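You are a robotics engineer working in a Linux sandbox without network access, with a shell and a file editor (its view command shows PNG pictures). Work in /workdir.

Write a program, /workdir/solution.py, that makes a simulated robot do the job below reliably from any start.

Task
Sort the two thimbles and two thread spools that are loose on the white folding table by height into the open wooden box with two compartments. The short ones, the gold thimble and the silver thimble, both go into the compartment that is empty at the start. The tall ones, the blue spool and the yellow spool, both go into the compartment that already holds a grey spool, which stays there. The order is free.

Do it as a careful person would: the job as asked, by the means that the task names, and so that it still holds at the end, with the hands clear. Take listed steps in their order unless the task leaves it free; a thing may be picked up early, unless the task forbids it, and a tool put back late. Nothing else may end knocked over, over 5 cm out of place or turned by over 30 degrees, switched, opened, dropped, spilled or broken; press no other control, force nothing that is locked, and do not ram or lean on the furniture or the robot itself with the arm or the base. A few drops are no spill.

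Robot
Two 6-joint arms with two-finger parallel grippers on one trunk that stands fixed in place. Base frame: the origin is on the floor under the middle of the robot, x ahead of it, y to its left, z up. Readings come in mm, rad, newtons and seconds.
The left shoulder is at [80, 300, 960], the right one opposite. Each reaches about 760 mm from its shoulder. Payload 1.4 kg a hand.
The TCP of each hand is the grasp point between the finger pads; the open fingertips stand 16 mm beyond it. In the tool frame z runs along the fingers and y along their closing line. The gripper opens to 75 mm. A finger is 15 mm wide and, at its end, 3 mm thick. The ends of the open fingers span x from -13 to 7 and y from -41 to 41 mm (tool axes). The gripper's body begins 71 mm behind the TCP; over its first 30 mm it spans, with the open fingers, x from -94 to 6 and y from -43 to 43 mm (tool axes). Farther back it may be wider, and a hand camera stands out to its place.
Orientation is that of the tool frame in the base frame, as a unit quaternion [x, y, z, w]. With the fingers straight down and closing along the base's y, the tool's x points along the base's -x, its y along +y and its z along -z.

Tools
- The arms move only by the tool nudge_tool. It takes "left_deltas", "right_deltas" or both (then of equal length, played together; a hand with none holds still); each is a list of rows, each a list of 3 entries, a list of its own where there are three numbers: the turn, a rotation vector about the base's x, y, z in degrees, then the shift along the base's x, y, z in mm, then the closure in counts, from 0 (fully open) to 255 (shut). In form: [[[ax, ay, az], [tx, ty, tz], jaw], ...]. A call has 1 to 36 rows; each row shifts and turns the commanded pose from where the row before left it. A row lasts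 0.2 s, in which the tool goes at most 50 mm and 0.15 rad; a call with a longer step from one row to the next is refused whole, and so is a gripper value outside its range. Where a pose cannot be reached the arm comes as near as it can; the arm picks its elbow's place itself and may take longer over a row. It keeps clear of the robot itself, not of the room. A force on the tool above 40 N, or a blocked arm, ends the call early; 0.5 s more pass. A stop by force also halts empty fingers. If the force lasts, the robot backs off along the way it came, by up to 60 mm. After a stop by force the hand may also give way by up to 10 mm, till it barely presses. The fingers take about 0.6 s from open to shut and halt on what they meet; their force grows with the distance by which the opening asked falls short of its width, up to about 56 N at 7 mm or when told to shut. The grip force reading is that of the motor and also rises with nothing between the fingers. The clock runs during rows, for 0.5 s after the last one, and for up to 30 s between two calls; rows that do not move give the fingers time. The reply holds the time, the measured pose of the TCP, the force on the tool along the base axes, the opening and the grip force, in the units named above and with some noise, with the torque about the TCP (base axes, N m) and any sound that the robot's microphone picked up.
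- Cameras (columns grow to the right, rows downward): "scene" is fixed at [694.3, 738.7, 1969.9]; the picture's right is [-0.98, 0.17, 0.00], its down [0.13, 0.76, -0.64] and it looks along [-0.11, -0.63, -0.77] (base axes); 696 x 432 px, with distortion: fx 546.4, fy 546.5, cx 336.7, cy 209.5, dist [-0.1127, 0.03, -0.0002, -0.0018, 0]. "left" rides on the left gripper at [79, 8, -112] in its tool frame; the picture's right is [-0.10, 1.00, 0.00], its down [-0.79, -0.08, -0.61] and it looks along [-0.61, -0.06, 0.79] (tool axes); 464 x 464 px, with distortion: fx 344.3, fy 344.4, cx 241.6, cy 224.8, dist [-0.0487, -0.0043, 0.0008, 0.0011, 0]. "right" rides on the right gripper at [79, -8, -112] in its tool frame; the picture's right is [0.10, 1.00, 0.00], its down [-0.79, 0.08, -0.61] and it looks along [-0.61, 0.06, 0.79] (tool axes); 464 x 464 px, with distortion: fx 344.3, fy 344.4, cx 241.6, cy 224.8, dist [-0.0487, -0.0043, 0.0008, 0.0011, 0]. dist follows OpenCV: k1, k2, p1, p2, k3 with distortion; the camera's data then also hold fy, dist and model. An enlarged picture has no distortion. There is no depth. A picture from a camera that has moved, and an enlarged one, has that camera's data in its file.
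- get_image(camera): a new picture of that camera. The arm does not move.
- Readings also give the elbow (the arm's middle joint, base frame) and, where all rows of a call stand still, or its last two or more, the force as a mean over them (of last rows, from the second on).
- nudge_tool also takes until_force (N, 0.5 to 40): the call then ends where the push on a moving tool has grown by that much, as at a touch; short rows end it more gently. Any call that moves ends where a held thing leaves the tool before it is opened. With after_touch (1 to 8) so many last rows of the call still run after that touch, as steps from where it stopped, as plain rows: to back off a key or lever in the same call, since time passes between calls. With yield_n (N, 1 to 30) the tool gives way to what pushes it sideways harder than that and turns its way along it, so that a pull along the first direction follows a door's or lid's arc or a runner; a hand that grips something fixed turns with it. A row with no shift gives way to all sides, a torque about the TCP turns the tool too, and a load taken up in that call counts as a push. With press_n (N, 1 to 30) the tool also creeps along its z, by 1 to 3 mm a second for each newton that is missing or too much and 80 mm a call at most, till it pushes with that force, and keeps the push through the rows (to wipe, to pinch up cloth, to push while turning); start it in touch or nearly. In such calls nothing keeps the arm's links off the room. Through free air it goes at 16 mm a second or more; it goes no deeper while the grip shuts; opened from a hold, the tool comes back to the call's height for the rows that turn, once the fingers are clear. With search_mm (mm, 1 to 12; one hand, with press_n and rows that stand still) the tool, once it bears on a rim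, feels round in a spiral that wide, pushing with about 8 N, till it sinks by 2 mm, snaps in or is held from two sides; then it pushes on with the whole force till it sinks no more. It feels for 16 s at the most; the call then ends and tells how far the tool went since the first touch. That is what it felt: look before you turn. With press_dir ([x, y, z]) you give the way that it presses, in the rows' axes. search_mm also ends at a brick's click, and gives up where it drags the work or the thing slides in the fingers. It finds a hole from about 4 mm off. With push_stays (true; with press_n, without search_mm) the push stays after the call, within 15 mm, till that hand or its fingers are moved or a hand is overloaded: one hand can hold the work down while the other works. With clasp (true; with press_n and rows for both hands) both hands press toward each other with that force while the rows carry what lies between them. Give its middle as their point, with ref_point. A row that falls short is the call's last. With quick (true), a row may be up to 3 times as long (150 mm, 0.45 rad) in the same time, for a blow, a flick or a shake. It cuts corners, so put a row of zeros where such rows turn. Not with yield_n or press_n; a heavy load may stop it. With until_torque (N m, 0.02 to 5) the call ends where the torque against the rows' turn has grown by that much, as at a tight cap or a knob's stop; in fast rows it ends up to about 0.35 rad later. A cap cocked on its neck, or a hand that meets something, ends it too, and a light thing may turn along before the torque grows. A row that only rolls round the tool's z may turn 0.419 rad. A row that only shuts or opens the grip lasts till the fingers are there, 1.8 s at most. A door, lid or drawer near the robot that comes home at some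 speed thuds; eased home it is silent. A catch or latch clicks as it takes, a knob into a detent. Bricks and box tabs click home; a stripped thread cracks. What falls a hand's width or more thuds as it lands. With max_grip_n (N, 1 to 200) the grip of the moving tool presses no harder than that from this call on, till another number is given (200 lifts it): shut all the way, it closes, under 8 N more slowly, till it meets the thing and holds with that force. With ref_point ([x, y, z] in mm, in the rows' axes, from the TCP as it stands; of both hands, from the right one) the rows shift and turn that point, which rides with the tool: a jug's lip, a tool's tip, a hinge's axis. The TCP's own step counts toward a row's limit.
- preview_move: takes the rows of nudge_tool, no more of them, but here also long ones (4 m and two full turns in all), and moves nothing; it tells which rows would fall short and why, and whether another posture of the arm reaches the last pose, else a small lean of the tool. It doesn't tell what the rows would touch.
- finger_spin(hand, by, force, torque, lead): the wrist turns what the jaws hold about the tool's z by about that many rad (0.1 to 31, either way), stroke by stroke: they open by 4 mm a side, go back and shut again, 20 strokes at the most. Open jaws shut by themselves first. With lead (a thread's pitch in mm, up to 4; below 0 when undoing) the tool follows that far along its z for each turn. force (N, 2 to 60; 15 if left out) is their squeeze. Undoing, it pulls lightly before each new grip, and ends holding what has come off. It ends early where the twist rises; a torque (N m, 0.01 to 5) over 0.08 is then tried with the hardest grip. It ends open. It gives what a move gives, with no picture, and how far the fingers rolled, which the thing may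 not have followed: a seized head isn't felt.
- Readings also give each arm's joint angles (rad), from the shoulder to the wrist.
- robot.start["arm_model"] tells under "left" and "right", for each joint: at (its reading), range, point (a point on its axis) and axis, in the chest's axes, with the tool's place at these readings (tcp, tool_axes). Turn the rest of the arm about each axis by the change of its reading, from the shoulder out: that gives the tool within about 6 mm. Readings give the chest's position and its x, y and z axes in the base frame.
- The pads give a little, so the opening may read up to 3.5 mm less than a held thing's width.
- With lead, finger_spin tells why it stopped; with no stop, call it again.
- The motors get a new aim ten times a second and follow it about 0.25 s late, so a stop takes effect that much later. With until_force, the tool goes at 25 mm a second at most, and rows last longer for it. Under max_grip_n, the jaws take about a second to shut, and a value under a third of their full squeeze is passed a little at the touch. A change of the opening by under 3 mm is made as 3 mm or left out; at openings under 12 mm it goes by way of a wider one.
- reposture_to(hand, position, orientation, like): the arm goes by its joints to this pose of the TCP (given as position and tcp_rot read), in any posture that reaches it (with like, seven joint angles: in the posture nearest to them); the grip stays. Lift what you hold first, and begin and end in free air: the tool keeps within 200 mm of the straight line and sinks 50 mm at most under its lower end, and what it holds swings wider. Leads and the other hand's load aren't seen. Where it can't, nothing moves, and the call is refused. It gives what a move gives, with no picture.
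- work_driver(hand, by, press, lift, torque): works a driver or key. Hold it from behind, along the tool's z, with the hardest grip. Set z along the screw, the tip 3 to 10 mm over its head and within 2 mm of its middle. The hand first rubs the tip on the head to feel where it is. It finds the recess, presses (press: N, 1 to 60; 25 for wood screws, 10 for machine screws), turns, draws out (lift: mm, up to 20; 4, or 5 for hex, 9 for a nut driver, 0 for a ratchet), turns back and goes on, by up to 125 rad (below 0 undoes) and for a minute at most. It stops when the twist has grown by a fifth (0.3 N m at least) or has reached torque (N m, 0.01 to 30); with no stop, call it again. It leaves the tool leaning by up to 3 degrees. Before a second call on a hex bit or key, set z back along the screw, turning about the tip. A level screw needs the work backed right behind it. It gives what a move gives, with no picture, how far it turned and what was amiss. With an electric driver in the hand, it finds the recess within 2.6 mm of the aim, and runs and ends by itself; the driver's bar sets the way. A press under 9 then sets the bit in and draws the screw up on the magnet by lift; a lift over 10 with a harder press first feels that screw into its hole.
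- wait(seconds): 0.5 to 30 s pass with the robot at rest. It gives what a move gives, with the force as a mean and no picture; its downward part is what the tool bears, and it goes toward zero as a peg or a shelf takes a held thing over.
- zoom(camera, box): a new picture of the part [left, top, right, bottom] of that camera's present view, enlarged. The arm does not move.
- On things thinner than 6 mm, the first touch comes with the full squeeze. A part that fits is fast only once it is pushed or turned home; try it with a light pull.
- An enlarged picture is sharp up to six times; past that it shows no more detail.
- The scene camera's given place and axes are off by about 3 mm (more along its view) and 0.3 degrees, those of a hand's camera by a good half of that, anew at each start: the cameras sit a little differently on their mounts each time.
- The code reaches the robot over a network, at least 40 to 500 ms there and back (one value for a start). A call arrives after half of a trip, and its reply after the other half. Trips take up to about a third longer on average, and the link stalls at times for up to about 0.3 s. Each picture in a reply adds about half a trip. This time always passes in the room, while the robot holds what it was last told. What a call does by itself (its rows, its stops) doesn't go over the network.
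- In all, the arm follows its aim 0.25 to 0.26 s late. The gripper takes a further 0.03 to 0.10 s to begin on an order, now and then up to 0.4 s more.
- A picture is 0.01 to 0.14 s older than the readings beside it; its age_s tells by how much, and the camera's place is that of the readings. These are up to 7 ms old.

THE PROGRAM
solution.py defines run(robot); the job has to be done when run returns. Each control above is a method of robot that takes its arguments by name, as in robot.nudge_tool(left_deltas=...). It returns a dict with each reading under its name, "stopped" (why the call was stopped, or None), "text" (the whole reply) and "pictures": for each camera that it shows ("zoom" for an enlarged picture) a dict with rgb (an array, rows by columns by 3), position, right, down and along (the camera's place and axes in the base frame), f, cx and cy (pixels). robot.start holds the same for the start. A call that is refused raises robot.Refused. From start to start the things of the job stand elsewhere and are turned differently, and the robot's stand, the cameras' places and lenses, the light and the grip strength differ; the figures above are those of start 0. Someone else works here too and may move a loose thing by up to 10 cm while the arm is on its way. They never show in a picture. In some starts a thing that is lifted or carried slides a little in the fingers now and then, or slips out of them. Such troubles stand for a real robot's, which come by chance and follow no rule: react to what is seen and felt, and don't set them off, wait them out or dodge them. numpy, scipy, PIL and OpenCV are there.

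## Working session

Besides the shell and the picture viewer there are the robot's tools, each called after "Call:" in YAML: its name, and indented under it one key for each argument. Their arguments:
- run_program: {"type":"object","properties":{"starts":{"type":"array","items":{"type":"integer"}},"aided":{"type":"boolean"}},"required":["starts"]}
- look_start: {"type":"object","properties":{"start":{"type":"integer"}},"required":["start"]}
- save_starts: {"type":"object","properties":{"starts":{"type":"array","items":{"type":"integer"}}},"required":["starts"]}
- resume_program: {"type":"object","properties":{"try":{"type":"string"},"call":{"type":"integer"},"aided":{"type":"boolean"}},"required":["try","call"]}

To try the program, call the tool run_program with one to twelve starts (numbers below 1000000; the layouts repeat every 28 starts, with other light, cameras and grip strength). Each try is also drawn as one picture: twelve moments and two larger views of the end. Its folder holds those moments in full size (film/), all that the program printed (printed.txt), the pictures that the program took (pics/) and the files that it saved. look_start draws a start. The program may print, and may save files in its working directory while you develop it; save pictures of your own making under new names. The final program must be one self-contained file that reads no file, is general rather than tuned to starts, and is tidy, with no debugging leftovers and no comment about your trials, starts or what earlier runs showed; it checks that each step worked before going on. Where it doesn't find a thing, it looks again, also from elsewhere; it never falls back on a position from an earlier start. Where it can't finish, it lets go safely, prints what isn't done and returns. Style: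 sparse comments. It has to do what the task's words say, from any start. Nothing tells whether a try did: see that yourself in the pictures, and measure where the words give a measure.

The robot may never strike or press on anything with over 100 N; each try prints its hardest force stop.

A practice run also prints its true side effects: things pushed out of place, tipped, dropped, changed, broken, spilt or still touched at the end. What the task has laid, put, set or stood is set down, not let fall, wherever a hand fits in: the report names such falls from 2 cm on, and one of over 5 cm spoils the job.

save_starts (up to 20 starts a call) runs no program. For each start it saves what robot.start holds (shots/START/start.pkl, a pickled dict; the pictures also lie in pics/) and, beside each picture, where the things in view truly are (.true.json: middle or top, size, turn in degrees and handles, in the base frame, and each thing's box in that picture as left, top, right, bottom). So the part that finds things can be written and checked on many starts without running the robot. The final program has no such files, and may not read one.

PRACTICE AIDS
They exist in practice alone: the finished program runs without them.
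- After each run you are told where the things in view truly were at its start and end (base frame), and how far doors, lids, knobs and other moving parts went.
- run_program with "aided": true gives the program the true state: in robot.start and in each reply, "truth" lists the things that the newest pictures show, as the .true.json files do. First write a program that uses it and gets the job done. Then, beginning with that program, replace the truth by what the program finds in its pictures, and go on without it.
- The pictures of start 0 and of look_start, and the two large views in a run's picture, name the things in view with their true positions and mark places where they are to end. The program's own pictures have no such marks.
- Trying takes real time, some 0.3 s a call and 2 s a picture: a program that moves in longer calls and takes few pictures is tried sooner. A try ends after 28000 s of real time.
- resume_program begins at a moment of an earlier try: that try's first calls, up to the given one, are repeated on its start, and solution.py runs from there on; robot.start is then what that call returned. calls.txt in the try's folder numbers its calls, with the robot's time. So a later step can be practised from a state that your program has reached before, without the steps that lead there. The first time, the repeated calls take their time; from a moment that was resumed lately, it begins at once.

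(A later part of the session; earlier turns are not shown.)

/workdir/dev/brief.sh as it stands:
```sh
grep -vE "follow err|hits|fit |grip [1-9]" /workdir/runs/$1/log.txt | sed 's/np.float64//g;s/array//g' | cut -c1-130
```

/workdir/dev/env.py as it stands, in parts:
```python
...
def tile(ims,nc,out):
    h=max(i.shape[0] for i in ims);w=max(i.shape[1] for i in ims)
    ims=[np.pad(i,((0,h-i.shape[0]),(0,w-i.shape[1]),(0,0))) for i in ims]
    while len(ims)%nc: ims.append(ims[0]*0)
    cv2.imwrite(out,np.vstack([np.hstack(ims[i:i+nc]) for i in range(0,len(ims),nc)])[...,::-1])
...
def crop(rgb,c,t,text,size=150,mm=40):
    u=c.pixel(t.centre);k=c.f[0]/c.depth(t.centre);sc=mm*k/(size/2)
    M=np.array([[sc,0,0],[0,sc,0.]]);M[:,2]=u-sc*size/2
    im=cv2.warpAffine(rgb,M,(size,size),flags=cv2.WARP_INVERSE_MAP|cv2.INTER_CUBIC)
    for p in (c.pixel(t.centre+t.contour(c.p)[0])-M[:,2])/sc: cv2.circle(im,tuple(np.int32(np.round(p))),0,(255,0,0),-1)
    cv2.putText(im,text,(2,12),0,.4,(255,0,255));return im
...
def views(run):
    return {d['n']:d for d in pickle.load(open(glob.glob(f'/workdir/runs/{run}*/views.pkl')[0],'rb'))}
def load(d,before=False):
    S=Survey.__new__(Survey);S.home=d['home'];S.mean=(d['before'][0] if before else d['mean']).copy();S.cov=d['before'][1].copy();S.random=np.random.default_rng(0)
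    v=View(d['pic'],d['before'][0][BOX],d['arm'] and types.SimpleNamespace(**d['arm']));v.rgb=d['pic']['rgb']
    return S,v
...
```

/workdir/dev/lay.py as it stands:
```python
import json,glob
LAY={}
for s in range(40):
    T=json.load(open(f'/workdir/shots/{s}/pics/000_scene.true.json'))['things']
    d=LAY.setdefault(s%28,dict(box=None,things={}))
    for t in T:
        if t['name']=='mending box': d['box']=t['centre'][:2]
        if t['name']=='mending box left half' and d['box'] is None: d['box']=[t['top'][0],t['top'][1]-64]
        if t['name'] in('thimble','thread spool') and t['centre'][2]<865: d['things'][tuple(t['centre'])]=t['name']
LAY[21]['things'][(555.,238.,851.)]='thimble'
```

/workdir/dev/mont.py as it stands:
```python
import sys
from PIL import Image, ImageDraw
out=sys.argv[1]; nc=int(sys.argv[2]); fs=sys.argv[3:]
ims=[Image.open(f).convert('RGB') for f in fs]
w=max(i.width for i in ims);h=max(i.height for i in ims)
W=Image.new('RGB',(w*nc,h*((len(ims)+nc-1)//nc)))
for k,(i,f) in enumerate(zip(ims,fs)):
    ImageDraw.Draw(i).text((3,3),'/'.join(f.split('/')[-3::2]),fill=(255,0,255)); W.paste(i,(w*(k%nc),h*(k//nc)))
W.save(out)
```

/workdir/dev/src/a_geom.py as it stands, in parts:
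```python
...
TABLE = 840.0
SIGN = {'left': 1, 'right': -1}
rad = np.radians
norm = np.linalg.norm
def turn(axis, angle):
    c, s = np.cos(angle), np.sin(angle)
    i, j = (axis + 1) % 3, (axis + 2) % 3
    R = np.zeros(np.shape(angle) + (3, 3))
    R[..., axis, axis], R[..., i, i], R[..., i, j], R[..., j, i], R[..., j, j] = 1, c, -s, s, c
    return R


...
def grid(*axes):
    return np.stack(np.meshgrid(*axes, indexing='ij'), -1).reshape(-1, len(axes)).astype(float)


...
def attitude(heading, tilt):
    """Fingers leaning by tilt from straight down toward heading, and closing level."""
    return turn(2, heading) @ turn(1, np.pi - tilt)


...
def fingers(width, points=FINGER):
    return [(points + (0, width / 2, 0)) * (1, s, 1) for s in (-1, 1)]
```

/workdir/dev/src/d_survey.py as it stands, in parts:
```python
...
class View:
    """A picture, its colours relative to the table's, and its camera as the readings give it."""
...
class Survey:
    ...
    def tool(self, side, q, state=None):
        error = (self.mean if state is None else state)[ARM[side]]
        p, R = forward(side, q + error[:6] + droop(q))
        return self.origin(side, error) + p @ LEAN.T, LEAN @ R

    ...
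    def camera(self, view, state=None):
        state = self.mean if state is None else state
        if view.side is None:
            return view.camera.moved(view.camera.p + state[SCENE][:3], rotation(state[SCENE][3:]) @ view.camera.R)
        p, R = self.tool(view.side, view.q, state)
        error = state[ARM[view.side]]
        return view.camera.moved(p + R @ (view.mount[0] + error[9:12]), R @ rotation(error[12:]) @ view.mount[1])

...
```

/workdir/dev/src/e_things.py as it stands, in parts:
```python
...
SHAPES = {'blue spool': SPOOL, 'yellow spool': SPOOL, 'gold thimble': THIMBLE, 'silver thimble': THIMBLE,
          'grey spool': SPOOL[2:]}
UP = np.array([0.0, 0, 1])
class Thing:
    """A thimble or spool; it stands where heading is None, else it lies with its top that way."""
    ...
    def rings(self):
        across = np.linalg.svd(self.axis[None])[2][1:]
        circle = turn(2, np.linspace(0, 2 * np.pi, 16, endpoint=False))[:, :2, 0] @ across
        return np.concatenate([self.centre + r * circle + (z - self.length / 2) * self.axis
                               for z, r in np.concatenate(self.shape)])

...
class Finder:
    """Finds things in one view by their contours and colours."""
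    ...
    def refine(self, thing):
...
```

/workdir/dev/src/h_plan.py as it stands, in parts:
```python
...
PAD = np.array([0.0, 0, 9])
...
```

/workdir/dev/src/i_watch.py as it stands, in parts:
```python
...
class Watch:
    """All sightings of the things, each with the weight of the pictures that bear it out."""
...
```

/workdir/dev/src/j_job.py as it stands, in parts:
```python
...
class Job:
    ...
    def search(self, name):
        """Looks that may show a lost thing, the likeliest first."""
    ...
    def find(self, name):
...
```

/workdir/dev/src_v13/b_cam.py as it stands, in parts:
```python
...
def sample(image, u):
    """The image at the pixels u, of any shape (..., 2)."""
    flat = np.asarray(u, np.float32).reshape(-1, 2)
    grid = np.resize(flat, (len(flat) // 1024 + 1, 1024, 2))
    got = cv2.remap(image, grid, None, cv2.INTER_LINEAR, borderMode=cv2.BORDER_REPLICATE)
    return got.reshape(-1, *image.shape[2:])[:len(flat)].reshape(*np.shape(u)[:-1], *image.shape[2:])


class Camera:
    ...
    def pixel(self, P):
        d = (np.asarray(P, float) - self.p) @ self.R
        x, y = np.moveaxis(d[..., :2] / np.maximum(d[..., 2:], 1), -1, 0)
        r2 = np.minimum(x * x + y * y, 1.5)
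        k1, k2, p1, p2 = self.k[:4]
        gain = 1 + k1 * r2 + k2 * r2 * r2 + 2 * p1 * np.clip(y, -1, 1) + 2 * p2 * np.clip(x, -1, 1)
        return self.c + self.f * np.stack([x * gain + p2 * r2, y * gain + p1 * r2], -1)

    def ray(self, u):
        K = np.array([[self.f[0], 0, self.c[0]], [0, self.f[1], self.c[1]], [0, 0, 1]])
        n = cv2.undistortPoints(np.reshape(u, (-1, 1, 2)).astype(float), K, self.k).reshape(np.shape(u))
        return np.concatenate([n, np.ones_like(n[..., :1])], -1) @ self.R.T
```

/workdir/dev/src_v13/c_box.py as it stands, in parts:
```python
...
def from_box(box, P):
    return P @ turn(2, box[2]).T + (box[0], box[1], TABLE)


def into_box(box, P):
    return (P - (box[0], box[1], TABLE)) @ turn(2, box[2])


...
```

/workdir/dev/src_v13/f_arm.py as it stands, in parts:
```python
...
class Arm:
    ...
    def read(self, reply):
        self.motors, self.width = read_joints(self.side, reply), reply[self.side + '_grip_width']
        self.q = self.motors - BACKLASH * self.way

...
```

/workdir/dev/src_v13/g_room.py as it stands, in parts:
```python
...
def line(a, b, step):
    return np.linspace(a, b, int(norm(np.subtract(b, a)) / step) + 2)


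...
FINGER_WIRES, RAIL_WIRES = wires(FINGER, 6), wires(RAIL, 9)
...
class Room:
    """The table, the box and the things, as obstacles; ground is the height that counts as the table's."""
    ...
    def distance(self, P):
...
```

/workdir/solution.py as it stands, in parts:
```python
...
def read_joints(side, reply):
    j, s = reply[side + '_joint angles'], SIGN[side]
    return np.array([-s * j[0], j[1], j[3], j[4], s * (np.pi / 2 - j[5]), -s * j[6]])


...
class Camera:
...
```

View /workdir/dev/m0.png

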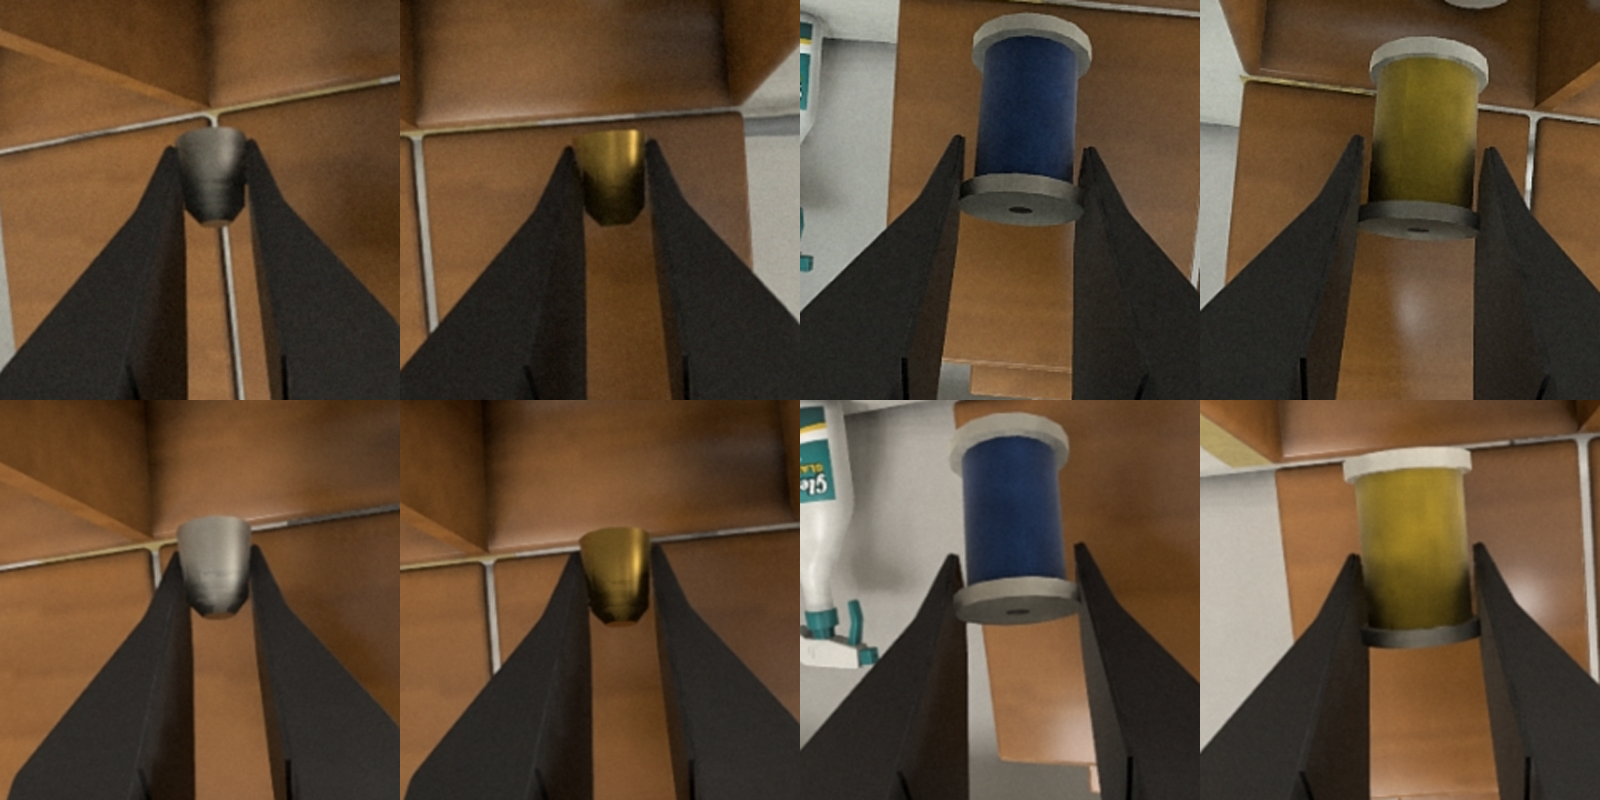

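```bash
cd /workdir/dev; python - <<'E'
import re,glob
for f in sorted(glob.glob('/workdir/runs/01[34]_*/log.txt')):
    print(f.split('/')[3]);cur=None
    for l in open(f):
        if l.startswith('#'):
            if cur and 'unload' in cur[0] and len(cur)>2: print('   ',*cur[1:])
            cur=[l];n0=None
        m=re.search(r"setting \('fall', np.float64\((\d+).0\).*tilt (\d+)",l)
        if m: cur.append('f%s t%s %s'%(m[1],m[2],'park' if '840.' in l else 'in  '))
        m=re.match(r'  #(\d+) (\w+)',l)
        if m and m[2]=='follow':
            cur.append('%d:%s'%(int(m[1])-(n0 or int(m[1])),[round(float(x)) for x in l.split('[')[1].split(']')[0].split()]))
        if m: n0=int(m[1])
E
```

```text
013_start1
    f16 t64 in   1:[-2, -1, -1] 1:[0, 2, -1] 1:[0, 0, 0]
    f1 t36 in   4:[1, -1, 0] 2:[-1, -1, 0] 1:[1, -1, 6]
    f1 t44 in   2:[0, 1, -2] 1:[0, -2, 1] 1:[3, 1, 5]
    f1 t40 in   4:[0, 0, -2] 2:[0, -1, -2] 1:[0, -1, 3]
013_start13
013_start25
    f1 t40 park 0:[1, 0, -1] 1:[0, 0, 0] 1:[0, 2, 0]
    f1 t44 park 0:[0, -1, 2] 2:[0, -1, -2] 1:[1, 0, 0]
    f1 t56 in   1:[-1, 0, 1] 1:[0, 0, 0] 1:[1, 2, -1]
    f1 t40 in   1:[2, 1, 0] 2:[0, -1, -1] 1:[3, 0, 10]
    f1 t36 in   4:[-4, 1, -3] 1:[-2, 0, 0] 1:[-1, 0, 0]
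013_start6
    f1 t40 park 0:[1, -2, 0] 1:[0, 1, -1] 1:[-1, 0, -1]
    f1 t44 park 0:[0, -1, 0] 4:[-1, 0, 0] 1:[4, 1, 2]
    f1 t40 in   1:[0, 1, 1] 2:[-2, 0, -1] 1:[0, -1, 3]
    f1 t40 in   1:[2, 0, 0] 1:[1, -1, 1] 1:[3, 0, 6]
    f1 t44 in   2:[0, 0, 0] 3:[-2, 2, 0] 1:[1, 0, 3]
    f16 t56 in   3:[2, 0, 2] 1:[1, -2, -2] 1:[0, 0, 5]
014_start41
    f1 t40 park 0:[1, -1, 0] 1:[-2, 0, -1] 1:[-1, 0, 0]
    f1 t40 park 0:[0, 0, 0] 1:[0, 0, 2] 1:[-1, -2, 1]
    f1 t56 park 0:[-1, 0, 0] 2:[-2, -1, 0] 1:[0, 0, 0]
    f6 t44 in   1:[-1, 1, -1] 2:[1, 0, 1] 1:[1, -1, 5]
    f1 t40 in   1:[-3, -1, 0] 2:[0, 0, -3] 1:[0, 2, 8]
    f1 t40 park 0:[0, 0, 2] 1:[0, 1, 1] 1:[0, -1, 2]
    f1 t40 park 0:[1, 0, 3] 2:[1, 0, 3] 1:[2, 0, 3]
    f6 t60 in   3:[0, 0, 2] 1:[-1, 0, 1] 1:[-1, -2, 2]
    f6 t44 in   3:[0, 0, -3] 1:[-2, -2, 1] 1:[0, 0, 0]
014_start45
    f1 t40 park 0:[0, 0, 1] 1:[0, 1, -1] 1:[0, 0, 1]
    f1 t56 park 0:[-1, 0, 1] 1:[-1, 1, -1] 1:[-2, -1, -2]
    f11 t44 in   2:[1, 0, 0] 2:[-2, 0, -2] 1:[0, 1, 0]
    f1 t44 in   2:[1, 0, 2] 4:[-5, 1, -6] 1:[-1, -1, 8]
    f1 t40 in   1:[0, -2, -2] 2:[0, 1, -2] 1:[-1, -2, -1]
014_start49
    f1 t40 in   1:[-1, -1, 1] 1:[1, -2, 1] 1:[2, -1, 6]
    f1 t40 in   1:[-2, -1, 0] 1:[-2, 1, 1] 1:[0, 0, 7]
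    f1 t56 in   1:[-1, 0, 0] 1:[0, 1, -1] 1:[0, 0, 1]
    f1 t48 in   1:[-2, 0, 0] 1:[0, 0, -2] 1:[-1, 1, 0]
014_start53
    f1 t44 in   2:[-1, 0, 2] 1:[-1, 0, -2] 1:[1, 1, 5]
    f1 t48 in   1:[-1, -2, 1] 1:[0, 2, 1] 1:[0, 0, -2]
    f11 t56 in   1:[0, 0, 2] 1:[2, 2, 1] 1:[0, 1, 0]
    f1 t48 in   4:[1, 0, -3] 4:[0, 0, 0] 1:[0, -1, 4]
```

```bash
cd /workdir/runs/014_start49; sed -n '44,49p' calls.txt | cut -c1-420; ls pics | head -5; ls film
```

```text
44 121.6 s nudge_tool
45 124.0 s nudge_tool
46 126.2 s nudge_tool
47 128.5 s nudge_tool
48 131.7 s nudge_tool
49 133.2 s nudge_tool
000_left.json
000_left.png
000_right.json
000_right.png
000_scene.json
00_0s.png
01_15s.png
02_46s.png
03_75s.png
04_94s.png
05_119s.png
06_143s.png
07_188s.png
08_223s.png
09_269s.png
10_338s.png
11_367s.png
```

```bash
cd /workdir/dev; cat > t24.py <<'E'
from env import *
import re
for run in ('013_start1','013_start6','013_start25','014_start41','014_start45','014_start49','014_start53'):
    V=pickle.load(open(f'/workdir/runs/{run}/views.pkl','rb'))
    txt=open(f'/workdir/runs/{run}/log.txt').read().replace('np.float64','').replace('array','')
    for blk in re.split(r'\n(?=#\d+ t\d+ \(\d+\) (?:unload|take|haul|stow|scan|inspect))',txt):
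        m=re.search(r"setting \('fall', \((\d+).0\), \(\[([^\]]*)\]\), \(\[([^\]]*846[^\]]*)\]\), 'tilt (\d+)",blk)
        if not m: continue
        n=int(re.search(r'#(\d+) fit (left|right)',blk)[1]);d=[v for v in V if v['n']==n][0]
        S,v=load(d);side=v.side;p0,R0=S.tool(side,v.q)
        heading=np.arctan2(*np.cross(R0[:,1],UP)[1::-1]);R=attitude(heading,rad(int(m[4])))
        g=re.search(r'follow err \[([^\]]*)\]\n  #\d+ grip (\d+) -> \S+ at \[([^\]]*)\]',blk)
        e,p=(np.array(g[k].split(),float) for k in (1,3));w=int(g[2])-8
        room=Room(S.box,[]);lens=(88,8*SIGN[side],-124);out=[]
        for pts,r in ((np.concatenate(fingers(w,FINGER_WIRES)),0),(RAIL_WIRES,0),(line((-15,0,-105),lens,3),6),(np.array([lens]),13)):
            c=room.distance(into_box(S.box,p+pts@R.T))-r;out.append('%.0f@%s'%(c.min(),pts[c.argmin()].round().astype(int)))
        print(run[4:],side[0],'w%d f%s t%s h%.0f'%(w,m[1],m[4],np.degrees(heading)),'ez %.0f'%e[2],*out)
E
python t24.py
```

```text
start1 r w30 f16 t64 h-2 ez 0 14@[  7 -36 -45] 9@[  7 -43 -57] 15@[  25   -3 -112] 36@[  88   -8 -124]
start1 l w18 f1 t36 h-3 ez 6 8@[-94  29 -57] 7@[-94  43 -57] 13@[  45    5 -116] 34@[  88    8 -124]
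start1 l w18 f1 t44 h7 ez 5 15@[ 7 -9 16] 6@[-18  43 -57] 7@[  25    3 -112] 47@[  88    8 -124]
start1 r w29 f1 t40 h5 ez 3 7@[  7  36 -57] 6@[  7  43 -57] 37@[  14   -2 -110] 74@[  88   -8 -124]
start6 l w18 f1 t40 h-18 ez 3 14@[ 7 -9 16] 11@[  7 -43 -83] 9@[  34    4 -114] 38@[  88    8 -124]
start6 l w18 f1 t40 h-0 ez 6 13@[ 7 -9 16] 5@[  7  43 -75] 8@[  36    4 -114] 40@[  88    8 -124]
start6 r w29 f1 t44 h11 ez 3 12@[  7 -36 -57] 5@[  7 -43 -57] 27@[  28   -3 -113] 56@[  88   -8 -124]
start6 l w30 f16 t56 h-21 ez 5 10@[-25 -21   1] 15@[  7 -43 -57] 9@[  39    4 -115] 28@[  88    8 -124]
start25 l w18 f1 t36 h2 ez 8 9@[-94  29 -57] 9@[  7  43 -66] 11@[  45    5 -116] 34@[  88    8 -124]
start25 l w30 f1 t56 h-19 ez -1 10@[-38 -24 -10] 4@[  7 -43 -83] 1@[  25    3 -112] 32@[  88    8 -124]
start25 l w30 f1 t40 h-3 ez 10 15@[  7 -36 -57] 13@[  7 -43 -57] 35@[  22    3 -112] 64@[  88    8 -124]
start25 l w18 f1 t36 h-6 ez 0 14@[ 7 -9 16] 8@[  7 -43 -75] 24@[  19    3 -111] 63@[  88    8 -124]
start41 l w18 f6 t44 h17 ez 5 15@[-51  20 -20] 8@[-10  43 -57] 10@[  28    3 -113] 46@[  88    8 -124]
start41 l w18 f1 t40 h-3 ez 8 17@[ 7 -9 16] 12@[  7 -43 -83] 20@[  22    3 -112] 57@[  88    8 -124]
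start41 l w30 f6 t60 h-14 ez 2 9@[-30 -22  -2] 5@[ -1 -43 -57] 4@[  25    3 -112] 33@[  88    8 -124]
start41 r w30 f6 t44 h7 ez 0 8@[  7  36 -57] 7@[  7 -43 -57] 39@[  14   -2 -110] 71@[  88   -8 -124]
start45 l w18 f11 t44 h-22 ez -0 7@[-51 -20 -20] 4@[  7 -43 -75] 9@[  28    3 -113] 40@[  88    8 -124]
start45 l w18 f1 t44 h6 ez 8 18@[ 7 -9 16] 5@[-10  43 -57] 12@[  25    3 -112] 51@[  88    8 -124]
start45 r w29 f11 t48 h-0 ez -1 10@[  7 -36 -45] 8@[  7 -43 -57] 32@[  28   -3 -113] 59@[  88   -8 -124]
start45 r w29 f1 t40 h9 ez -1 8@[  7  36 -57] 7@[  7 -43 -57] 35@[  16   -2 -111] 71@[  88   -8 -124]
start49 l w18 f1 t40 h-11 ez 6 16@[ 7 -9 16] 10@[-10 -43 -57] 12@[  34    4 -114] 42@[  88    8 -124]
start49 l w18 f1 t40 h-2 ez 7 16@[ 7 -9 16] 9@[  7  43 -75] 16@[  28    3 -113] 51@[  88    8 -124]
start49 l w29 f1 t56 h-15 ez 1 8@[-34 -23  -6] 6@[ -1 -43 -57] 8@[  28    3 -113] 38@[  88    8 -124]
start49 l w29 f1 t48 h2 ez 0 11@[  7  36 -57] 4@[  7 -20 -69] 30@[  11    2 -110] 56@[  88    8 -124]
start53 l w18 f1 t44 h16 ez 5 13@[-51  20 -20] 6@[-10  43 -57] 12@[  31    4 -113] 45@[  88    8 -124]
start53 l w18 f1 t48 h-3 ez -2 14@[ 7 -9 16] 4@[  7 -43 -92] 6@[  16    2 -111] 41@[  88    8 -124]
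start53 l w30 f11 t56 h-15 ez 0 7@[-11 -36 -47] 3@[ -1 -43 -57] 5@[  28    3 -113] 36@[  88    8 -124]
start53 l w29 f1 t48 h-6 ez 4 11@[ -5 -35 -46] 5@[  7 -43 -57] 30@[  16    2 -111] 60@[  88    8 -124]
```

```bash
cd /workdir/dev; cat > t25.py <<'E'
from env import *
import re
ims=[]
for run in ('014_start41','014_start45','014_start49','014_start53'):
    V=pickle.load(open(f'/workdir/runs/{run}/views.pkl','rb'))
    txt=open(f'/workdir/runs/{run}/log.txt').read().replace('np.float64','').replace('array','')
    for blk in re.split(r'\n(?=#\d+ t\d+ \(\d+\) take)',txt)[1:]:
        t=re.search(r'take (\w+) (\w+)\[.* tilt(\d+)',blk)
        m=re.search(r"setting \('fall', \((\d+).0\), \(\[([^\]]*)\]\), \(\[([^\]]*846[^\]]*)\]\), 'tilt (\d+)'\)\n  #(\d+) fit",blk)
        if not m: continue
        g=re.search(r'grip 0 -> \S+ at \[([^\]]*)\]',blk);z=float(g[1].split()[2])
        ez=float(re.search(r'follow err \[([^\]]*)\]\n  #\d+ grip (?:2|3)\d',blk[m.end():])[1].split()[2])
        d=[v for v in V if v['n']==int(m[5])][0];S,v=load(d);p0,R0=S.tool(v.side,v.q);c=S.camera(v)
        th=Thing([n for n in SHAPES if n.startswith(t[2])][0],(0,0,TABLE));R=attitude(0,rad(int(t[3])))
        p=-R@PAD;p[2]=z;L=(th.rings()-p)@R
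        im=cv2.resize(v.rgb[100:260,150:310],(320,320),interpolation=cv2.INTER_CUBIC)
        for u in (c.pixel(p0+L@R0.T)-(150,100))*2+.5: cv2.circle(im,tuple(np.int32(np.round(u))),1,(255,0,0),-1)
        cv2.putText(im,'%s f%s ez%.0f'%(run[-2:],m[1],ez),(2,16),0,.6,(255,255,255));ims.append(im)
tile(ims,6,'m0.png')
E
python t25.py
```

```text
(no output)
```

View /workdir/dev/m0.png

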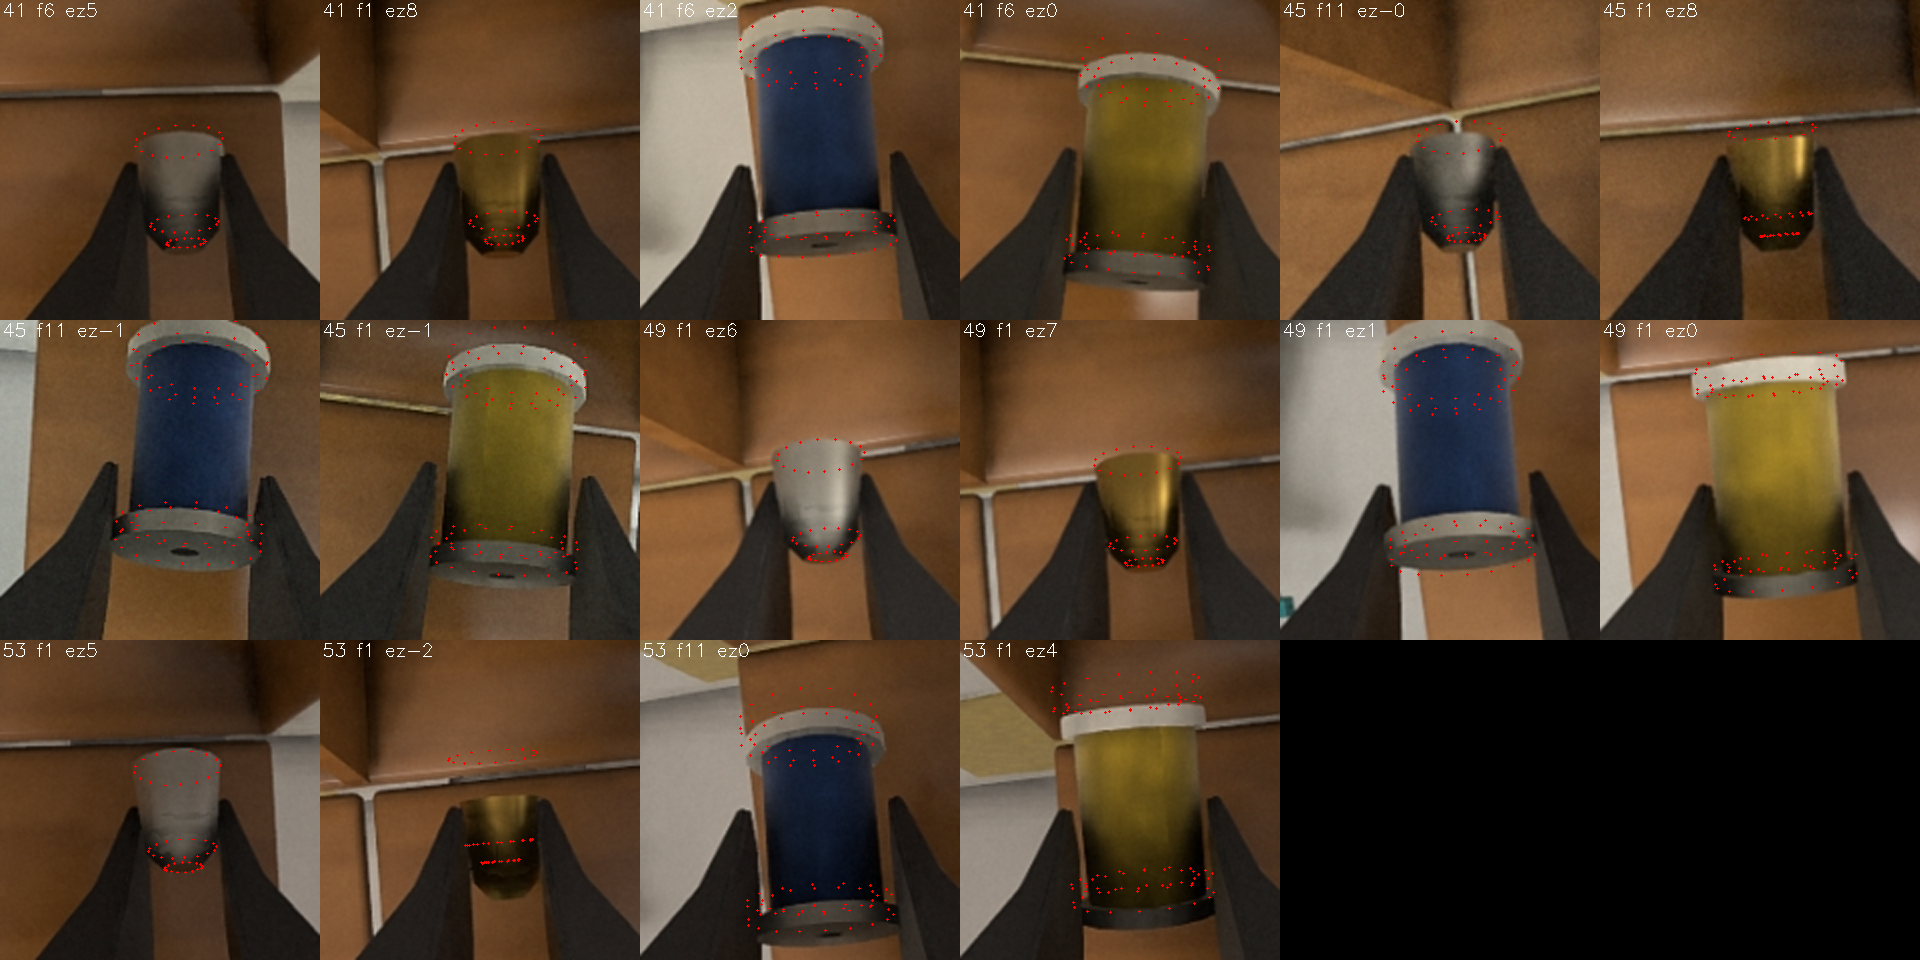

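```bash
cd /workdir/dev; grep -n -A9 '^#41 t' ../runs/014_start49/log.txt | cut -c1-110; cat src/*.py > ../solution.py; cat >> ../solution.py <<'E'


def run(robot):
    np.set_printoptions(precision=1, suppress=True)
    def show(tag, r):
        print(tag, np.array(r['left_position']), np.array(r['left_ft_force']), np.degrees(read_joints('left', r)).round(2).tolist())
    show('start', robot.start)
    show('wait', robot.wait(seconds=1))
    pic = robot.get_image(camera='scene')['pictures']['scene']
    u = Camera(pic).pixel(np.array([610., 175, 925]))
    robot.zoom(camera='scene', box=[int(u[0]) - 58, int(u[1]) - 36, int(u[0]) + 58, int(u[1]) + 36])
    robot.get_image(camera='left')
    for k in range(5):
        show('down', robot.nudge_tool(left_deltas=[[[0, 0, 0], [0, 0, -2], 255]] + [[[0, 0, 0], [0, 0, 0], 255]] * 3))
    robot.get_image(camera='left')
    show('open', robot.nudge_tool(left_deltas=[[[0, 0, 0], [0, 0, 0], 166]] * 4))
    robot.get_image(camera='left')
E
```

```text
38:#41 t115 (208) unload
39-  setting ('fall', np.float64(1.0), array([12., 48.,  6.]), array([680.1, 169.3, 846. ]), 'tilt 40')
40-  #43 fit left True 44/49 z14 box [670.3 120.8   2.6]
41-  #43 hits
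42-  #44 follow err [-0.9 -1.   1.4]
43-  #45 follow err [ 1.4 -1.5  0.9]
44-  #46 follow err [ 1.5 -0.7  5.7]
45-  #47 grip 26 -> 26.4 at [678.8 170.1 875.1]
46-  #49 grip 60 -> 60.3 at [657.  172.1 963.5]
47-  #51 fit left True 27/30 z9 box [670.5 121.4   2.5]
```

Call:
resume_program:
  try: "014_start49"
  call: 46

```text
start 49: the program ran to its end; ended at 142 s after 12 calls; force stops 0; side effects: mending box was pushed out of place; picture: runs/015_start49/film.png
truly, at the start (base frame, mm): thimble middle [709.0, 370.0, 851.0], turned -132.0 degrees; thread spool middle [506.0, 30.0, 862.0], turned -93.0 degrees; thimble middle [555.0, 238.0, 851.0], turned 141.0 degrees; thread spool middle [657.0, -81.0, 862.0], turned 61.0 degrees; pillow slip middle [717.0, -320.0, 841.0], its own corners [[901.0, -459.0, 841.0], [903.0, -196.0, 841.0], [541.0, -187.0, 841.0], [538.0, -450.0, 843.0]], 100% lying open; folding table odd sock drawer middle [685.0, -450.0, 734.0], slid to 0.0 (shut 0.0, open 320.0); bandanna middle [635.0, 492.0, 841.0], its own corners [[743.0, 397.0, 841.0], [732.0, 594.0, 841.0], [534.0, 583.0, 841.0], [545.0, 386.0, 841.0]], 100% lying open; washcloth middle [636.0, 732.0, 843.0], its own corners [[747.0, 618.0, 843.0], [752.0, 836.0, 843.0], [533.0, 842.0, 843.0], [527.0, 624.0, 844.0]], 100% lying open; folding table clothespin drawer middle [685.0, 550.0, 734.0], slid to 0.0 (shut 0.0, open 320.0)
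truly, at the end (base frame, mm): thimble middle [709.0, 370.0, 851.0], turned -132.0 degrees; thread spool middle [506.0, 30.0, 862.0], turned -93.0 degrees; thimble middle [689.0, 165.0, 857.0], turned 137.0 degrees; mending box middle [671.0, 120.0, 882.0], turned -88.0 degrees; mending box left lid middle [753.0, 188.0, 1002.0], turned to 93.7 degrees (shut 0.0, open 94.0); folding table mending drawer middle [685.0, 50.0, 734.0], slid to 0.0 (shut 0.0, open 320.0); mending box right lid middle [757.0, 56.0, 1002.0], turned to 93.7 degrees (shut 0.0, open 94.0); bandanna middle [635.0, 492.0, 841.0], its own corners [[743.0, 397.0, 841.0], [732.0, 594.0, 841.0], [534.0, 583.0, 841.0], [545.0, 386.0, 841.0]], 100% lying open; lint roller middle [1058.0, 250.0, 866.0], turned -90.0 degrees; dust cloth middle [1015.0, -48.0, 841.0], its own corners [[1104.0, -141.0, 841.0], [1109.0, 36.0, 841.0], [932.0, 43.0, 844.0], [926.0, -134.0, 841.0]], 100% lying open; folding table clothespin drawer middle [685.0, 550.0, 734.0], slid to 0.0 (shut 0.0, open 320.0)
truly, parts that move: folding table odd sock drawer slides from 0 (shut) to 320 (open) mm: 0 at the start, 0 to 0 on the way, 0 at the end; folding table clothespin drawer slides from 0 (shut) to 320 (open) mm: 0 at the start, 0 to 0 on the way, 0 at the end; mending box left lid turns from 0 (shut) to 94 (open) degrees: 94 at the start, 93.6 to 94 on the way, 93.7 at the end; mending box right lid turns from 0 (shut) to 94 (open) degrees: 94 at the start, 93.6 to 94 on the way, 93.7 at the end; folding table mending drawer slides from 0 (shut) to 320 (open) mm: 0 at the start, 0 to 0 on the way, 0 at the end
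start [680.8 164.2 876.9] [-13.7   2.9   0.1] [-12.2, 62.91, 39.88, 35.18, 0.27, -0.92]
wait [680.9 164.2 877.1] [-8.4  1.7 -0.2] [-12.2, 62.8, 39.88, 35.18, 0.27, -0.92]
down [681.  164.3 877.1] [-3.9  0.8  2. ] [-12.2, 62.91, 39.82, 35.18, 0.27, -0.92]
down [681.8 164.4 877.2] [-6.1  1.9  1.6] [-12.2, 63.03, 39.59, 35.12, 0.27, -0.92]
down [682.1 164.3 877.2] [-3.9  0.3  2.4] [-12.2, 63.08, 39.59, 35.01, 0.27, -0.92]
down [683.8 164.3 877. ] [0.4 0.7 3.5] [-12.2, 63.08, 39.71, 34.49, 0.27, -0.92]
down [685.4 163.6 877.1] [ 2.4 -0.6  3.7] [-12.2, 63.08, 39.88, 33.8, 0.27, -0.92]
open [685.5 163.8 878.4] [ 2.7 -0.6  1.1] [-12.09, 63.03, 39.88, 33.69, 0.27, -0.92]
```

```bash
cd /workdir/runs/015_start49; ls pics | grep png; python ../../dev/mont.py ../../dev/m0.png 2 $(ls pics/*zoom*.png | tail -1) $(ls pics/*left.png | tail -2 | head -1)
```

```text
065_scene.png
066_zoom.png
067_left.png
074_left.png
076_left.png
```

View /workdir/dev/m0.png

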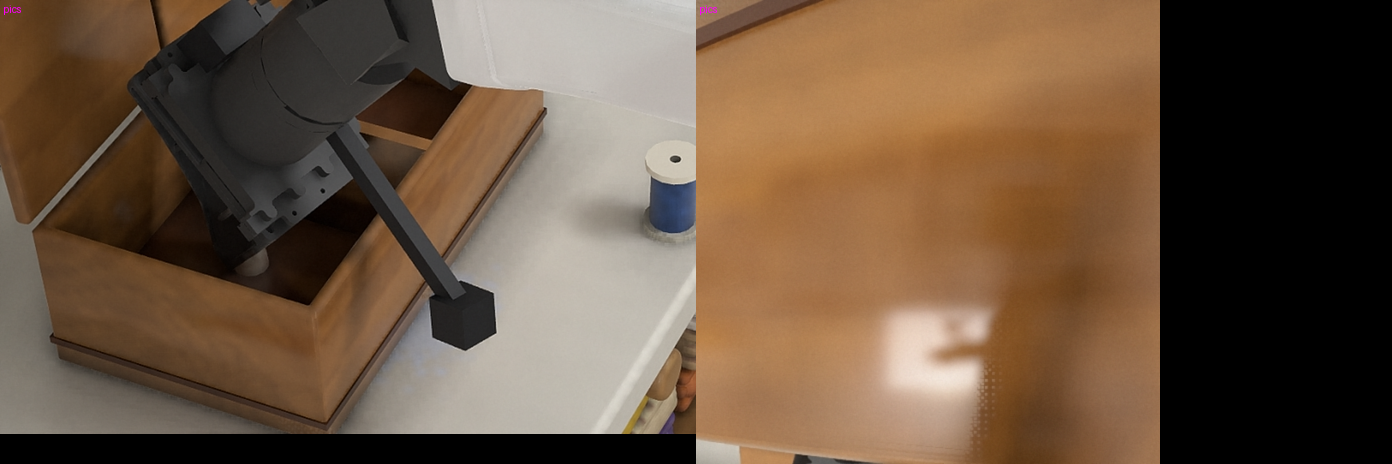

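```bash
cd /workdir/dev; python - <<'E'
from env import *
import json
V=views('014_start49');S,v=load(V[43])
j=json.load(open('../runs/015_start49/pics/066_zoom.json'));j=j.get('camera',j) if not 'position' in j else j
pic=dict(j,rgb=cv2.imread('../runs/015_start49/pics/066_zoom.png')[...,::-1].copy())
z=View(pic,S.box);c=S.camera(z);q=rad([-12.2, 62.8, 39.88, 35.18, 0.27, -0.92]);p,R=S.tool('left',q);print(p,np.degrees(np.arccos(-R[2,2])))
k=2.4;im=cv2.resize(pic['rgb'],None,fx=k,fy=k,interpolation=cv2.INTER_CUBIC);im=np.uint8(255*(im/255.)**.6)
def dots(P,col):
    for u in c.pixel(P)*k+(k-1)/2: cv2.circle(im,tuple(np.int32(np.round(u))),1,col,-1)
dots(p+np.concatenate([*fingers(17,FINGER_WIRES),RAIL_WIRES,line((-15,0,-105),(88,8,-124),3)])@R.T,(255,0,0))
dots(Thing('gold thimble',(684.5,165.5,846)).rings(),(0,255,255))
for x in (-75,-67): dots(from_box(S.box,line((x,-130,85),(x,130,85),3)),(0,255,0))
for y in (-3.75,3.75,122,130): dots(from_box(S.box,line((-75,y,85),(75,y,85),3)),(0,255,0))
cv2.imwrite('m0.png',im[:900,200:1350,::-1])
E
```

```text
[677.55 168.28 874.27] 40.807539941464945
```

View /workdir/dev/m0.png

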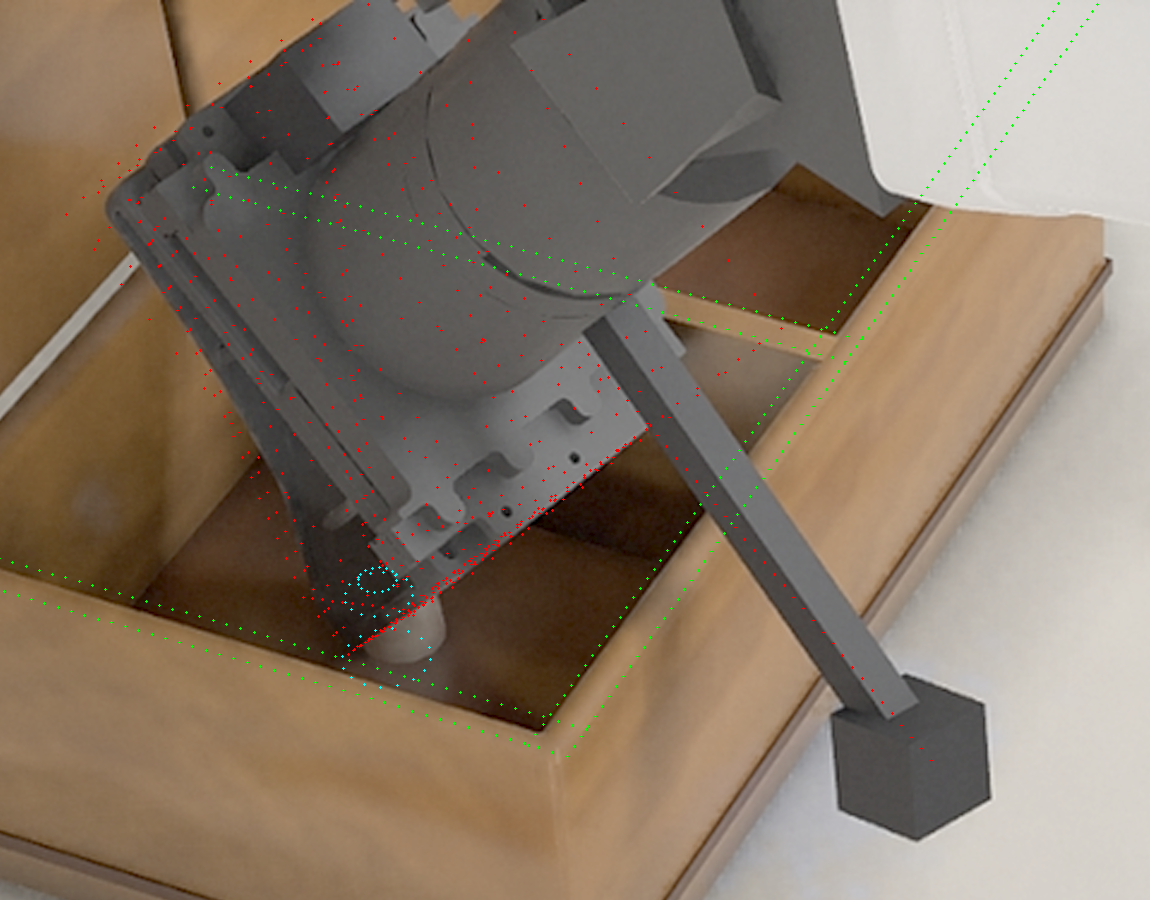

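```bash
cd /workdir/dev; python - <<'E'
from env import *
for run,n,u in (('014_start45',89,(366,95)),('014_start45',92,(107,145)),('014_start45',136,(86,143)),('014_start45',143,(280,56)),('014_start45',217,(234,85)),('014_start49',53,(305,77))):
    V=views(run);n=max(k for k in V if k<=n and V[k]['arm']);S,v=load(V[n])
    d=grid(range(-8,9,2),range(-8,9,2));d=d[norm(d,axis=1)<9];r,g,b=np.log(sample(v.colour,u+d)+.04).T
    ring=turn(2,np.arange(0,6.3,.3))[:,:2,0]*19;R,G,B=np.log(sample(v.colour,u+ring)+.04).T
    pc=lambda a:np.percentile(a,[10,50,90])
    print(n,'r-b',pc(r-b),'g',pc(g),'r-g',pc(r-g),'| floor r-b',pc(R-B),'g',pc(G),'r-g',pc(R-G))
E
for s in 41 53; do sh brief.sh 014_start$s | grep -v "grip\|setting"; done
```

```text
89 r-b [0.07 0.14 0.25] g [-0.55 -0.32 -0.01] r-g [0.03 0.07 0.12] | floor r-b [0.52 0.78 0.94] g [-1.78 -1.43 -1.11] r-g [0.32 0.4  0.48]
92 r-b [0.19 0.29 0.55] g [-1.14 -0.95 -0.68] r-g [0.1  0.14 0.25] | floor r-b [0.79 1.1  1.21] g [-2.22 -1.93 -1.57] r-g [0.39 0.48 0.55]
136 r-b [0.12 0.21 0.46] g [-0.93 -0.67 -0.37] r-g [0.06 0.12 0.24] | floor r-b [0.64 0.78 1.05] g [-2.12 -1.58 -1.25] r-g [0.37 0.44 0.53]
143 r-b [0.1  0.17 0.47] g [-1.06 -0.6  -0.23] r-g [0.05 0.1  0.23] | floor r-b [0.54 0.73 0.92] g [-1.61 -1.43 -1.25] r-g [0.33 0.39 0.46]
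217 r-b [0.1  0.17 0.41] g [-0.88 -0.67 -0.3 ] r-g [0.06 0.1  0.22] | floor r-b [0.65 0.73 0.91] g [-1.95 -1.45 -1.16] r-g [0.37 0.41 0.47]
51 r-b [0.06 0.14 0.42] g [-0.85 -0.5  -0.06] r-g [0.02 0.07 0.22] | floor r-b [0.61 0.75 0.82] g [-1.45 -1.31 -1.23] r-g [0.35 0.4  0.42]
#2 t5 (7) find_box
#13 t28 (45) scan
#18 t34 (60) stow grey[812  60] 0.86
#18 t34 (64) inspect   
  goal [667.6 132.3   0. ]
#20 t44 (80) take left silv[651 187] 0.74 tilt40 w44
#30 t73 (124) unload
#37 t85 (152) take left blue[626  41] 0.70 tilt40 w56
#45 t105 (182) unload
#52 t119 (212) take left gold[763 293] 0.90 tilt56 w45
#60 t142 (245) unload
#68 t155 (271) haul [667.6 132.3   0. ]
#82 t196 (363) take left silv[650 395] 0.00 tilt40 w44
#90 t213 (396) unload
#102 t234 (433) stow silv[696 217] 0.00
#102 t234 (434) take left gold[692 320] 0.00 tilt40 w45
#114 t258 (470) unload
#126 t282 (511) inspect   
#128 t289 (520) stow gold[677 189] 0.51
#128 t289 (521) take left blue[575 -55] 0.00 tilt40 w56
#139 t312 (555) unload
#145 t322 (575) take left blue[575 -55] 0.00 tilt40 w56
#154 t339 (606) unload
#162 t351 (633) take left blue[575 -55] 0.00 tilt44 w56
#170 t367 (661) unload
#183 t387 (697) stow blue[715  41] 0.00
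  goal [613.3  93.7   0. ]
#183 t387 (698) haul [613.3  93.7   0. ]
#202 t425 (772) take right yell[ 686 -112] 0.64 tilt44 w56
#210 t444 (799) unload
#222 t465 (838) stow yell[616  27] 0.00
#222 t465 (838) haul [777.1 103.2   0. ]
#2 t5 (7) find_box
#13 t32 (49) scan
#19 t38 (69) stow grey[836 108] 0.59
  goal [692.7 220.1  -0. ]
#19 t38 (72) haul [692.7 220.1  -0. ]
#37 t98 (191) take left silv[556 237] 0.69 tilt40 w44
#46 t120 (220) unload
#58 t142 (260) stow silv[721 300] 0.00
#58 t142 (260) take left gold[769 387] 0.78 tilt56 w44
#69 t168 (300) unload
#81 t195 (342) scan
#84 t195 (351) stow gold[719 264]L252 0.47
#84 t195 (352) take left blue[604  65] 0.62 tilt40 w56
#92 t219 (381) unload
#103 t241 (419) stow blue[734 119] 0.00
#103 t241 (419) take left yell[709 -36] 0.65 tilt62 w56
#111 t262 (449) unload
#128 t293 (502) stow yell[693 138] 0.00
#128 t293 (502) haul [802.7 150.1  -0. ]
```

```bash
cd /workdir/dev; python - <<'E'
from env import *
ims=[]
for run,n,u in (('014_start45',89,(366,95)),('014_start45',92,(107,145)),('014_start45',136,(86,143)),('014_start45',143,(280,56)),('014_start45',217,(234,85)),('014_start49',51,(305,77))):
    V=views(run);S,v=load(V[n]);c=S.camera(v);F=Finder(v,c,S.box);r=c.ray(np.array([u],float))[0];p=c.p+r*(857-c.p[2])/r[2];p[2]=846
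    t=F.refine(Thing('silver thimble',p));W=Watch(S)
    print(n,p,t.place,t.score,'dist',norm(c.p-p),'elev',np.degrees(np.arcsin(-r[2]/norm(r))),'busy',[sample(cv2.blur(norm(F.directions,axis=2),(k,k)),np.array([u])) for k in (25,81)],[(h.place,h.score) for h in F.find('silver thimble',W.in_box,846.)][:2])
    ims.append(crop(v.rgb,c,t,str(n),260,25))
    g=np.uint8(np.clip(norm(F.directions,axis=2),0,1)*255);ims.append(crop(np.dstack([g]*3),c,t,'',260,25))
tile(ims,6,'m0.png')
E
```

```text
89 [673.19  54.18 846.  ] [671.41  54.63 846.09] 0.44854804834935075 dist 253.6639868635523 elev 42.35237055004275 busy [array([0.62], dtype=float32), array([0.31], dtype=float32)] [(array([671.37,  54.66, 846.13]), np.float64(0.4490613289059387)), (array([682.65,  50.87, 844.83]), np.float64(0.41839318459501484))]
92 [670.57  55.34 846.  ] [669.32  55.43 845.59] 0.32739608212953364 dist 316.862294217759 elev 45.60887601507294 busy [array([0.64], dtype=float32), array([0.33], dtype=float32)] [(array([678.35,  51.04, 845.25]), np.float64(0.3854734777490522)), (array([669.07,  55.45, 845.59]), np.float64(0.31098551887791787))]
136 [671.98  53.   846.  ] [670.23  53.79 845.53] 0.4074902939993026 dist 308.90322314902716 elev 41.198983723323735 busy [array([0.67], dtype=float32), array([0.34], dtype=float32)] [(array([668.41,  54.59, 846.47]), np.float64(0.3771977219846298)), (array([680.1 ,  49.37, 845.32]), np.float64(0.3243711599578581))]
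143 [673.65  54.6  846.  ] [672.28  54.78 845.63] 0.3171711171958751 dist 285.16885464256404 elev 46.46146005592232 busy [array([0.64], dtype=float32), array([0.33], dtype=float32)] [(array([672.39,  54.76, 845.54]), np.float64(0.3177203882909596))]
217 [651.44  55.4  846.  ] [649.62  56.83 845.94] 0.4432321508180182 dist 321.53208116024075 elev 42.2499906019988 busy [array([0.7], dtype=float32), array([0.36], dtype=float32)] [(array([660.04,  50.56, 845.07]), np.float64(0.449293710719677)), (array([669.3 , -73.86, 846.59]), np.float64(0.2799597645739764))]
51 [691.38 166.23 846.  ] [690.19 167.15 845.56] 0.36200349353498323 dist 279.83575217441376 elev 45.38061161021019 busy [array([0.76], dtype=float32), array([0.33], dtype=float32)] [(array([700.16, 166.05, 845.7 ]), np.float64(0.3888980299200081))]
```

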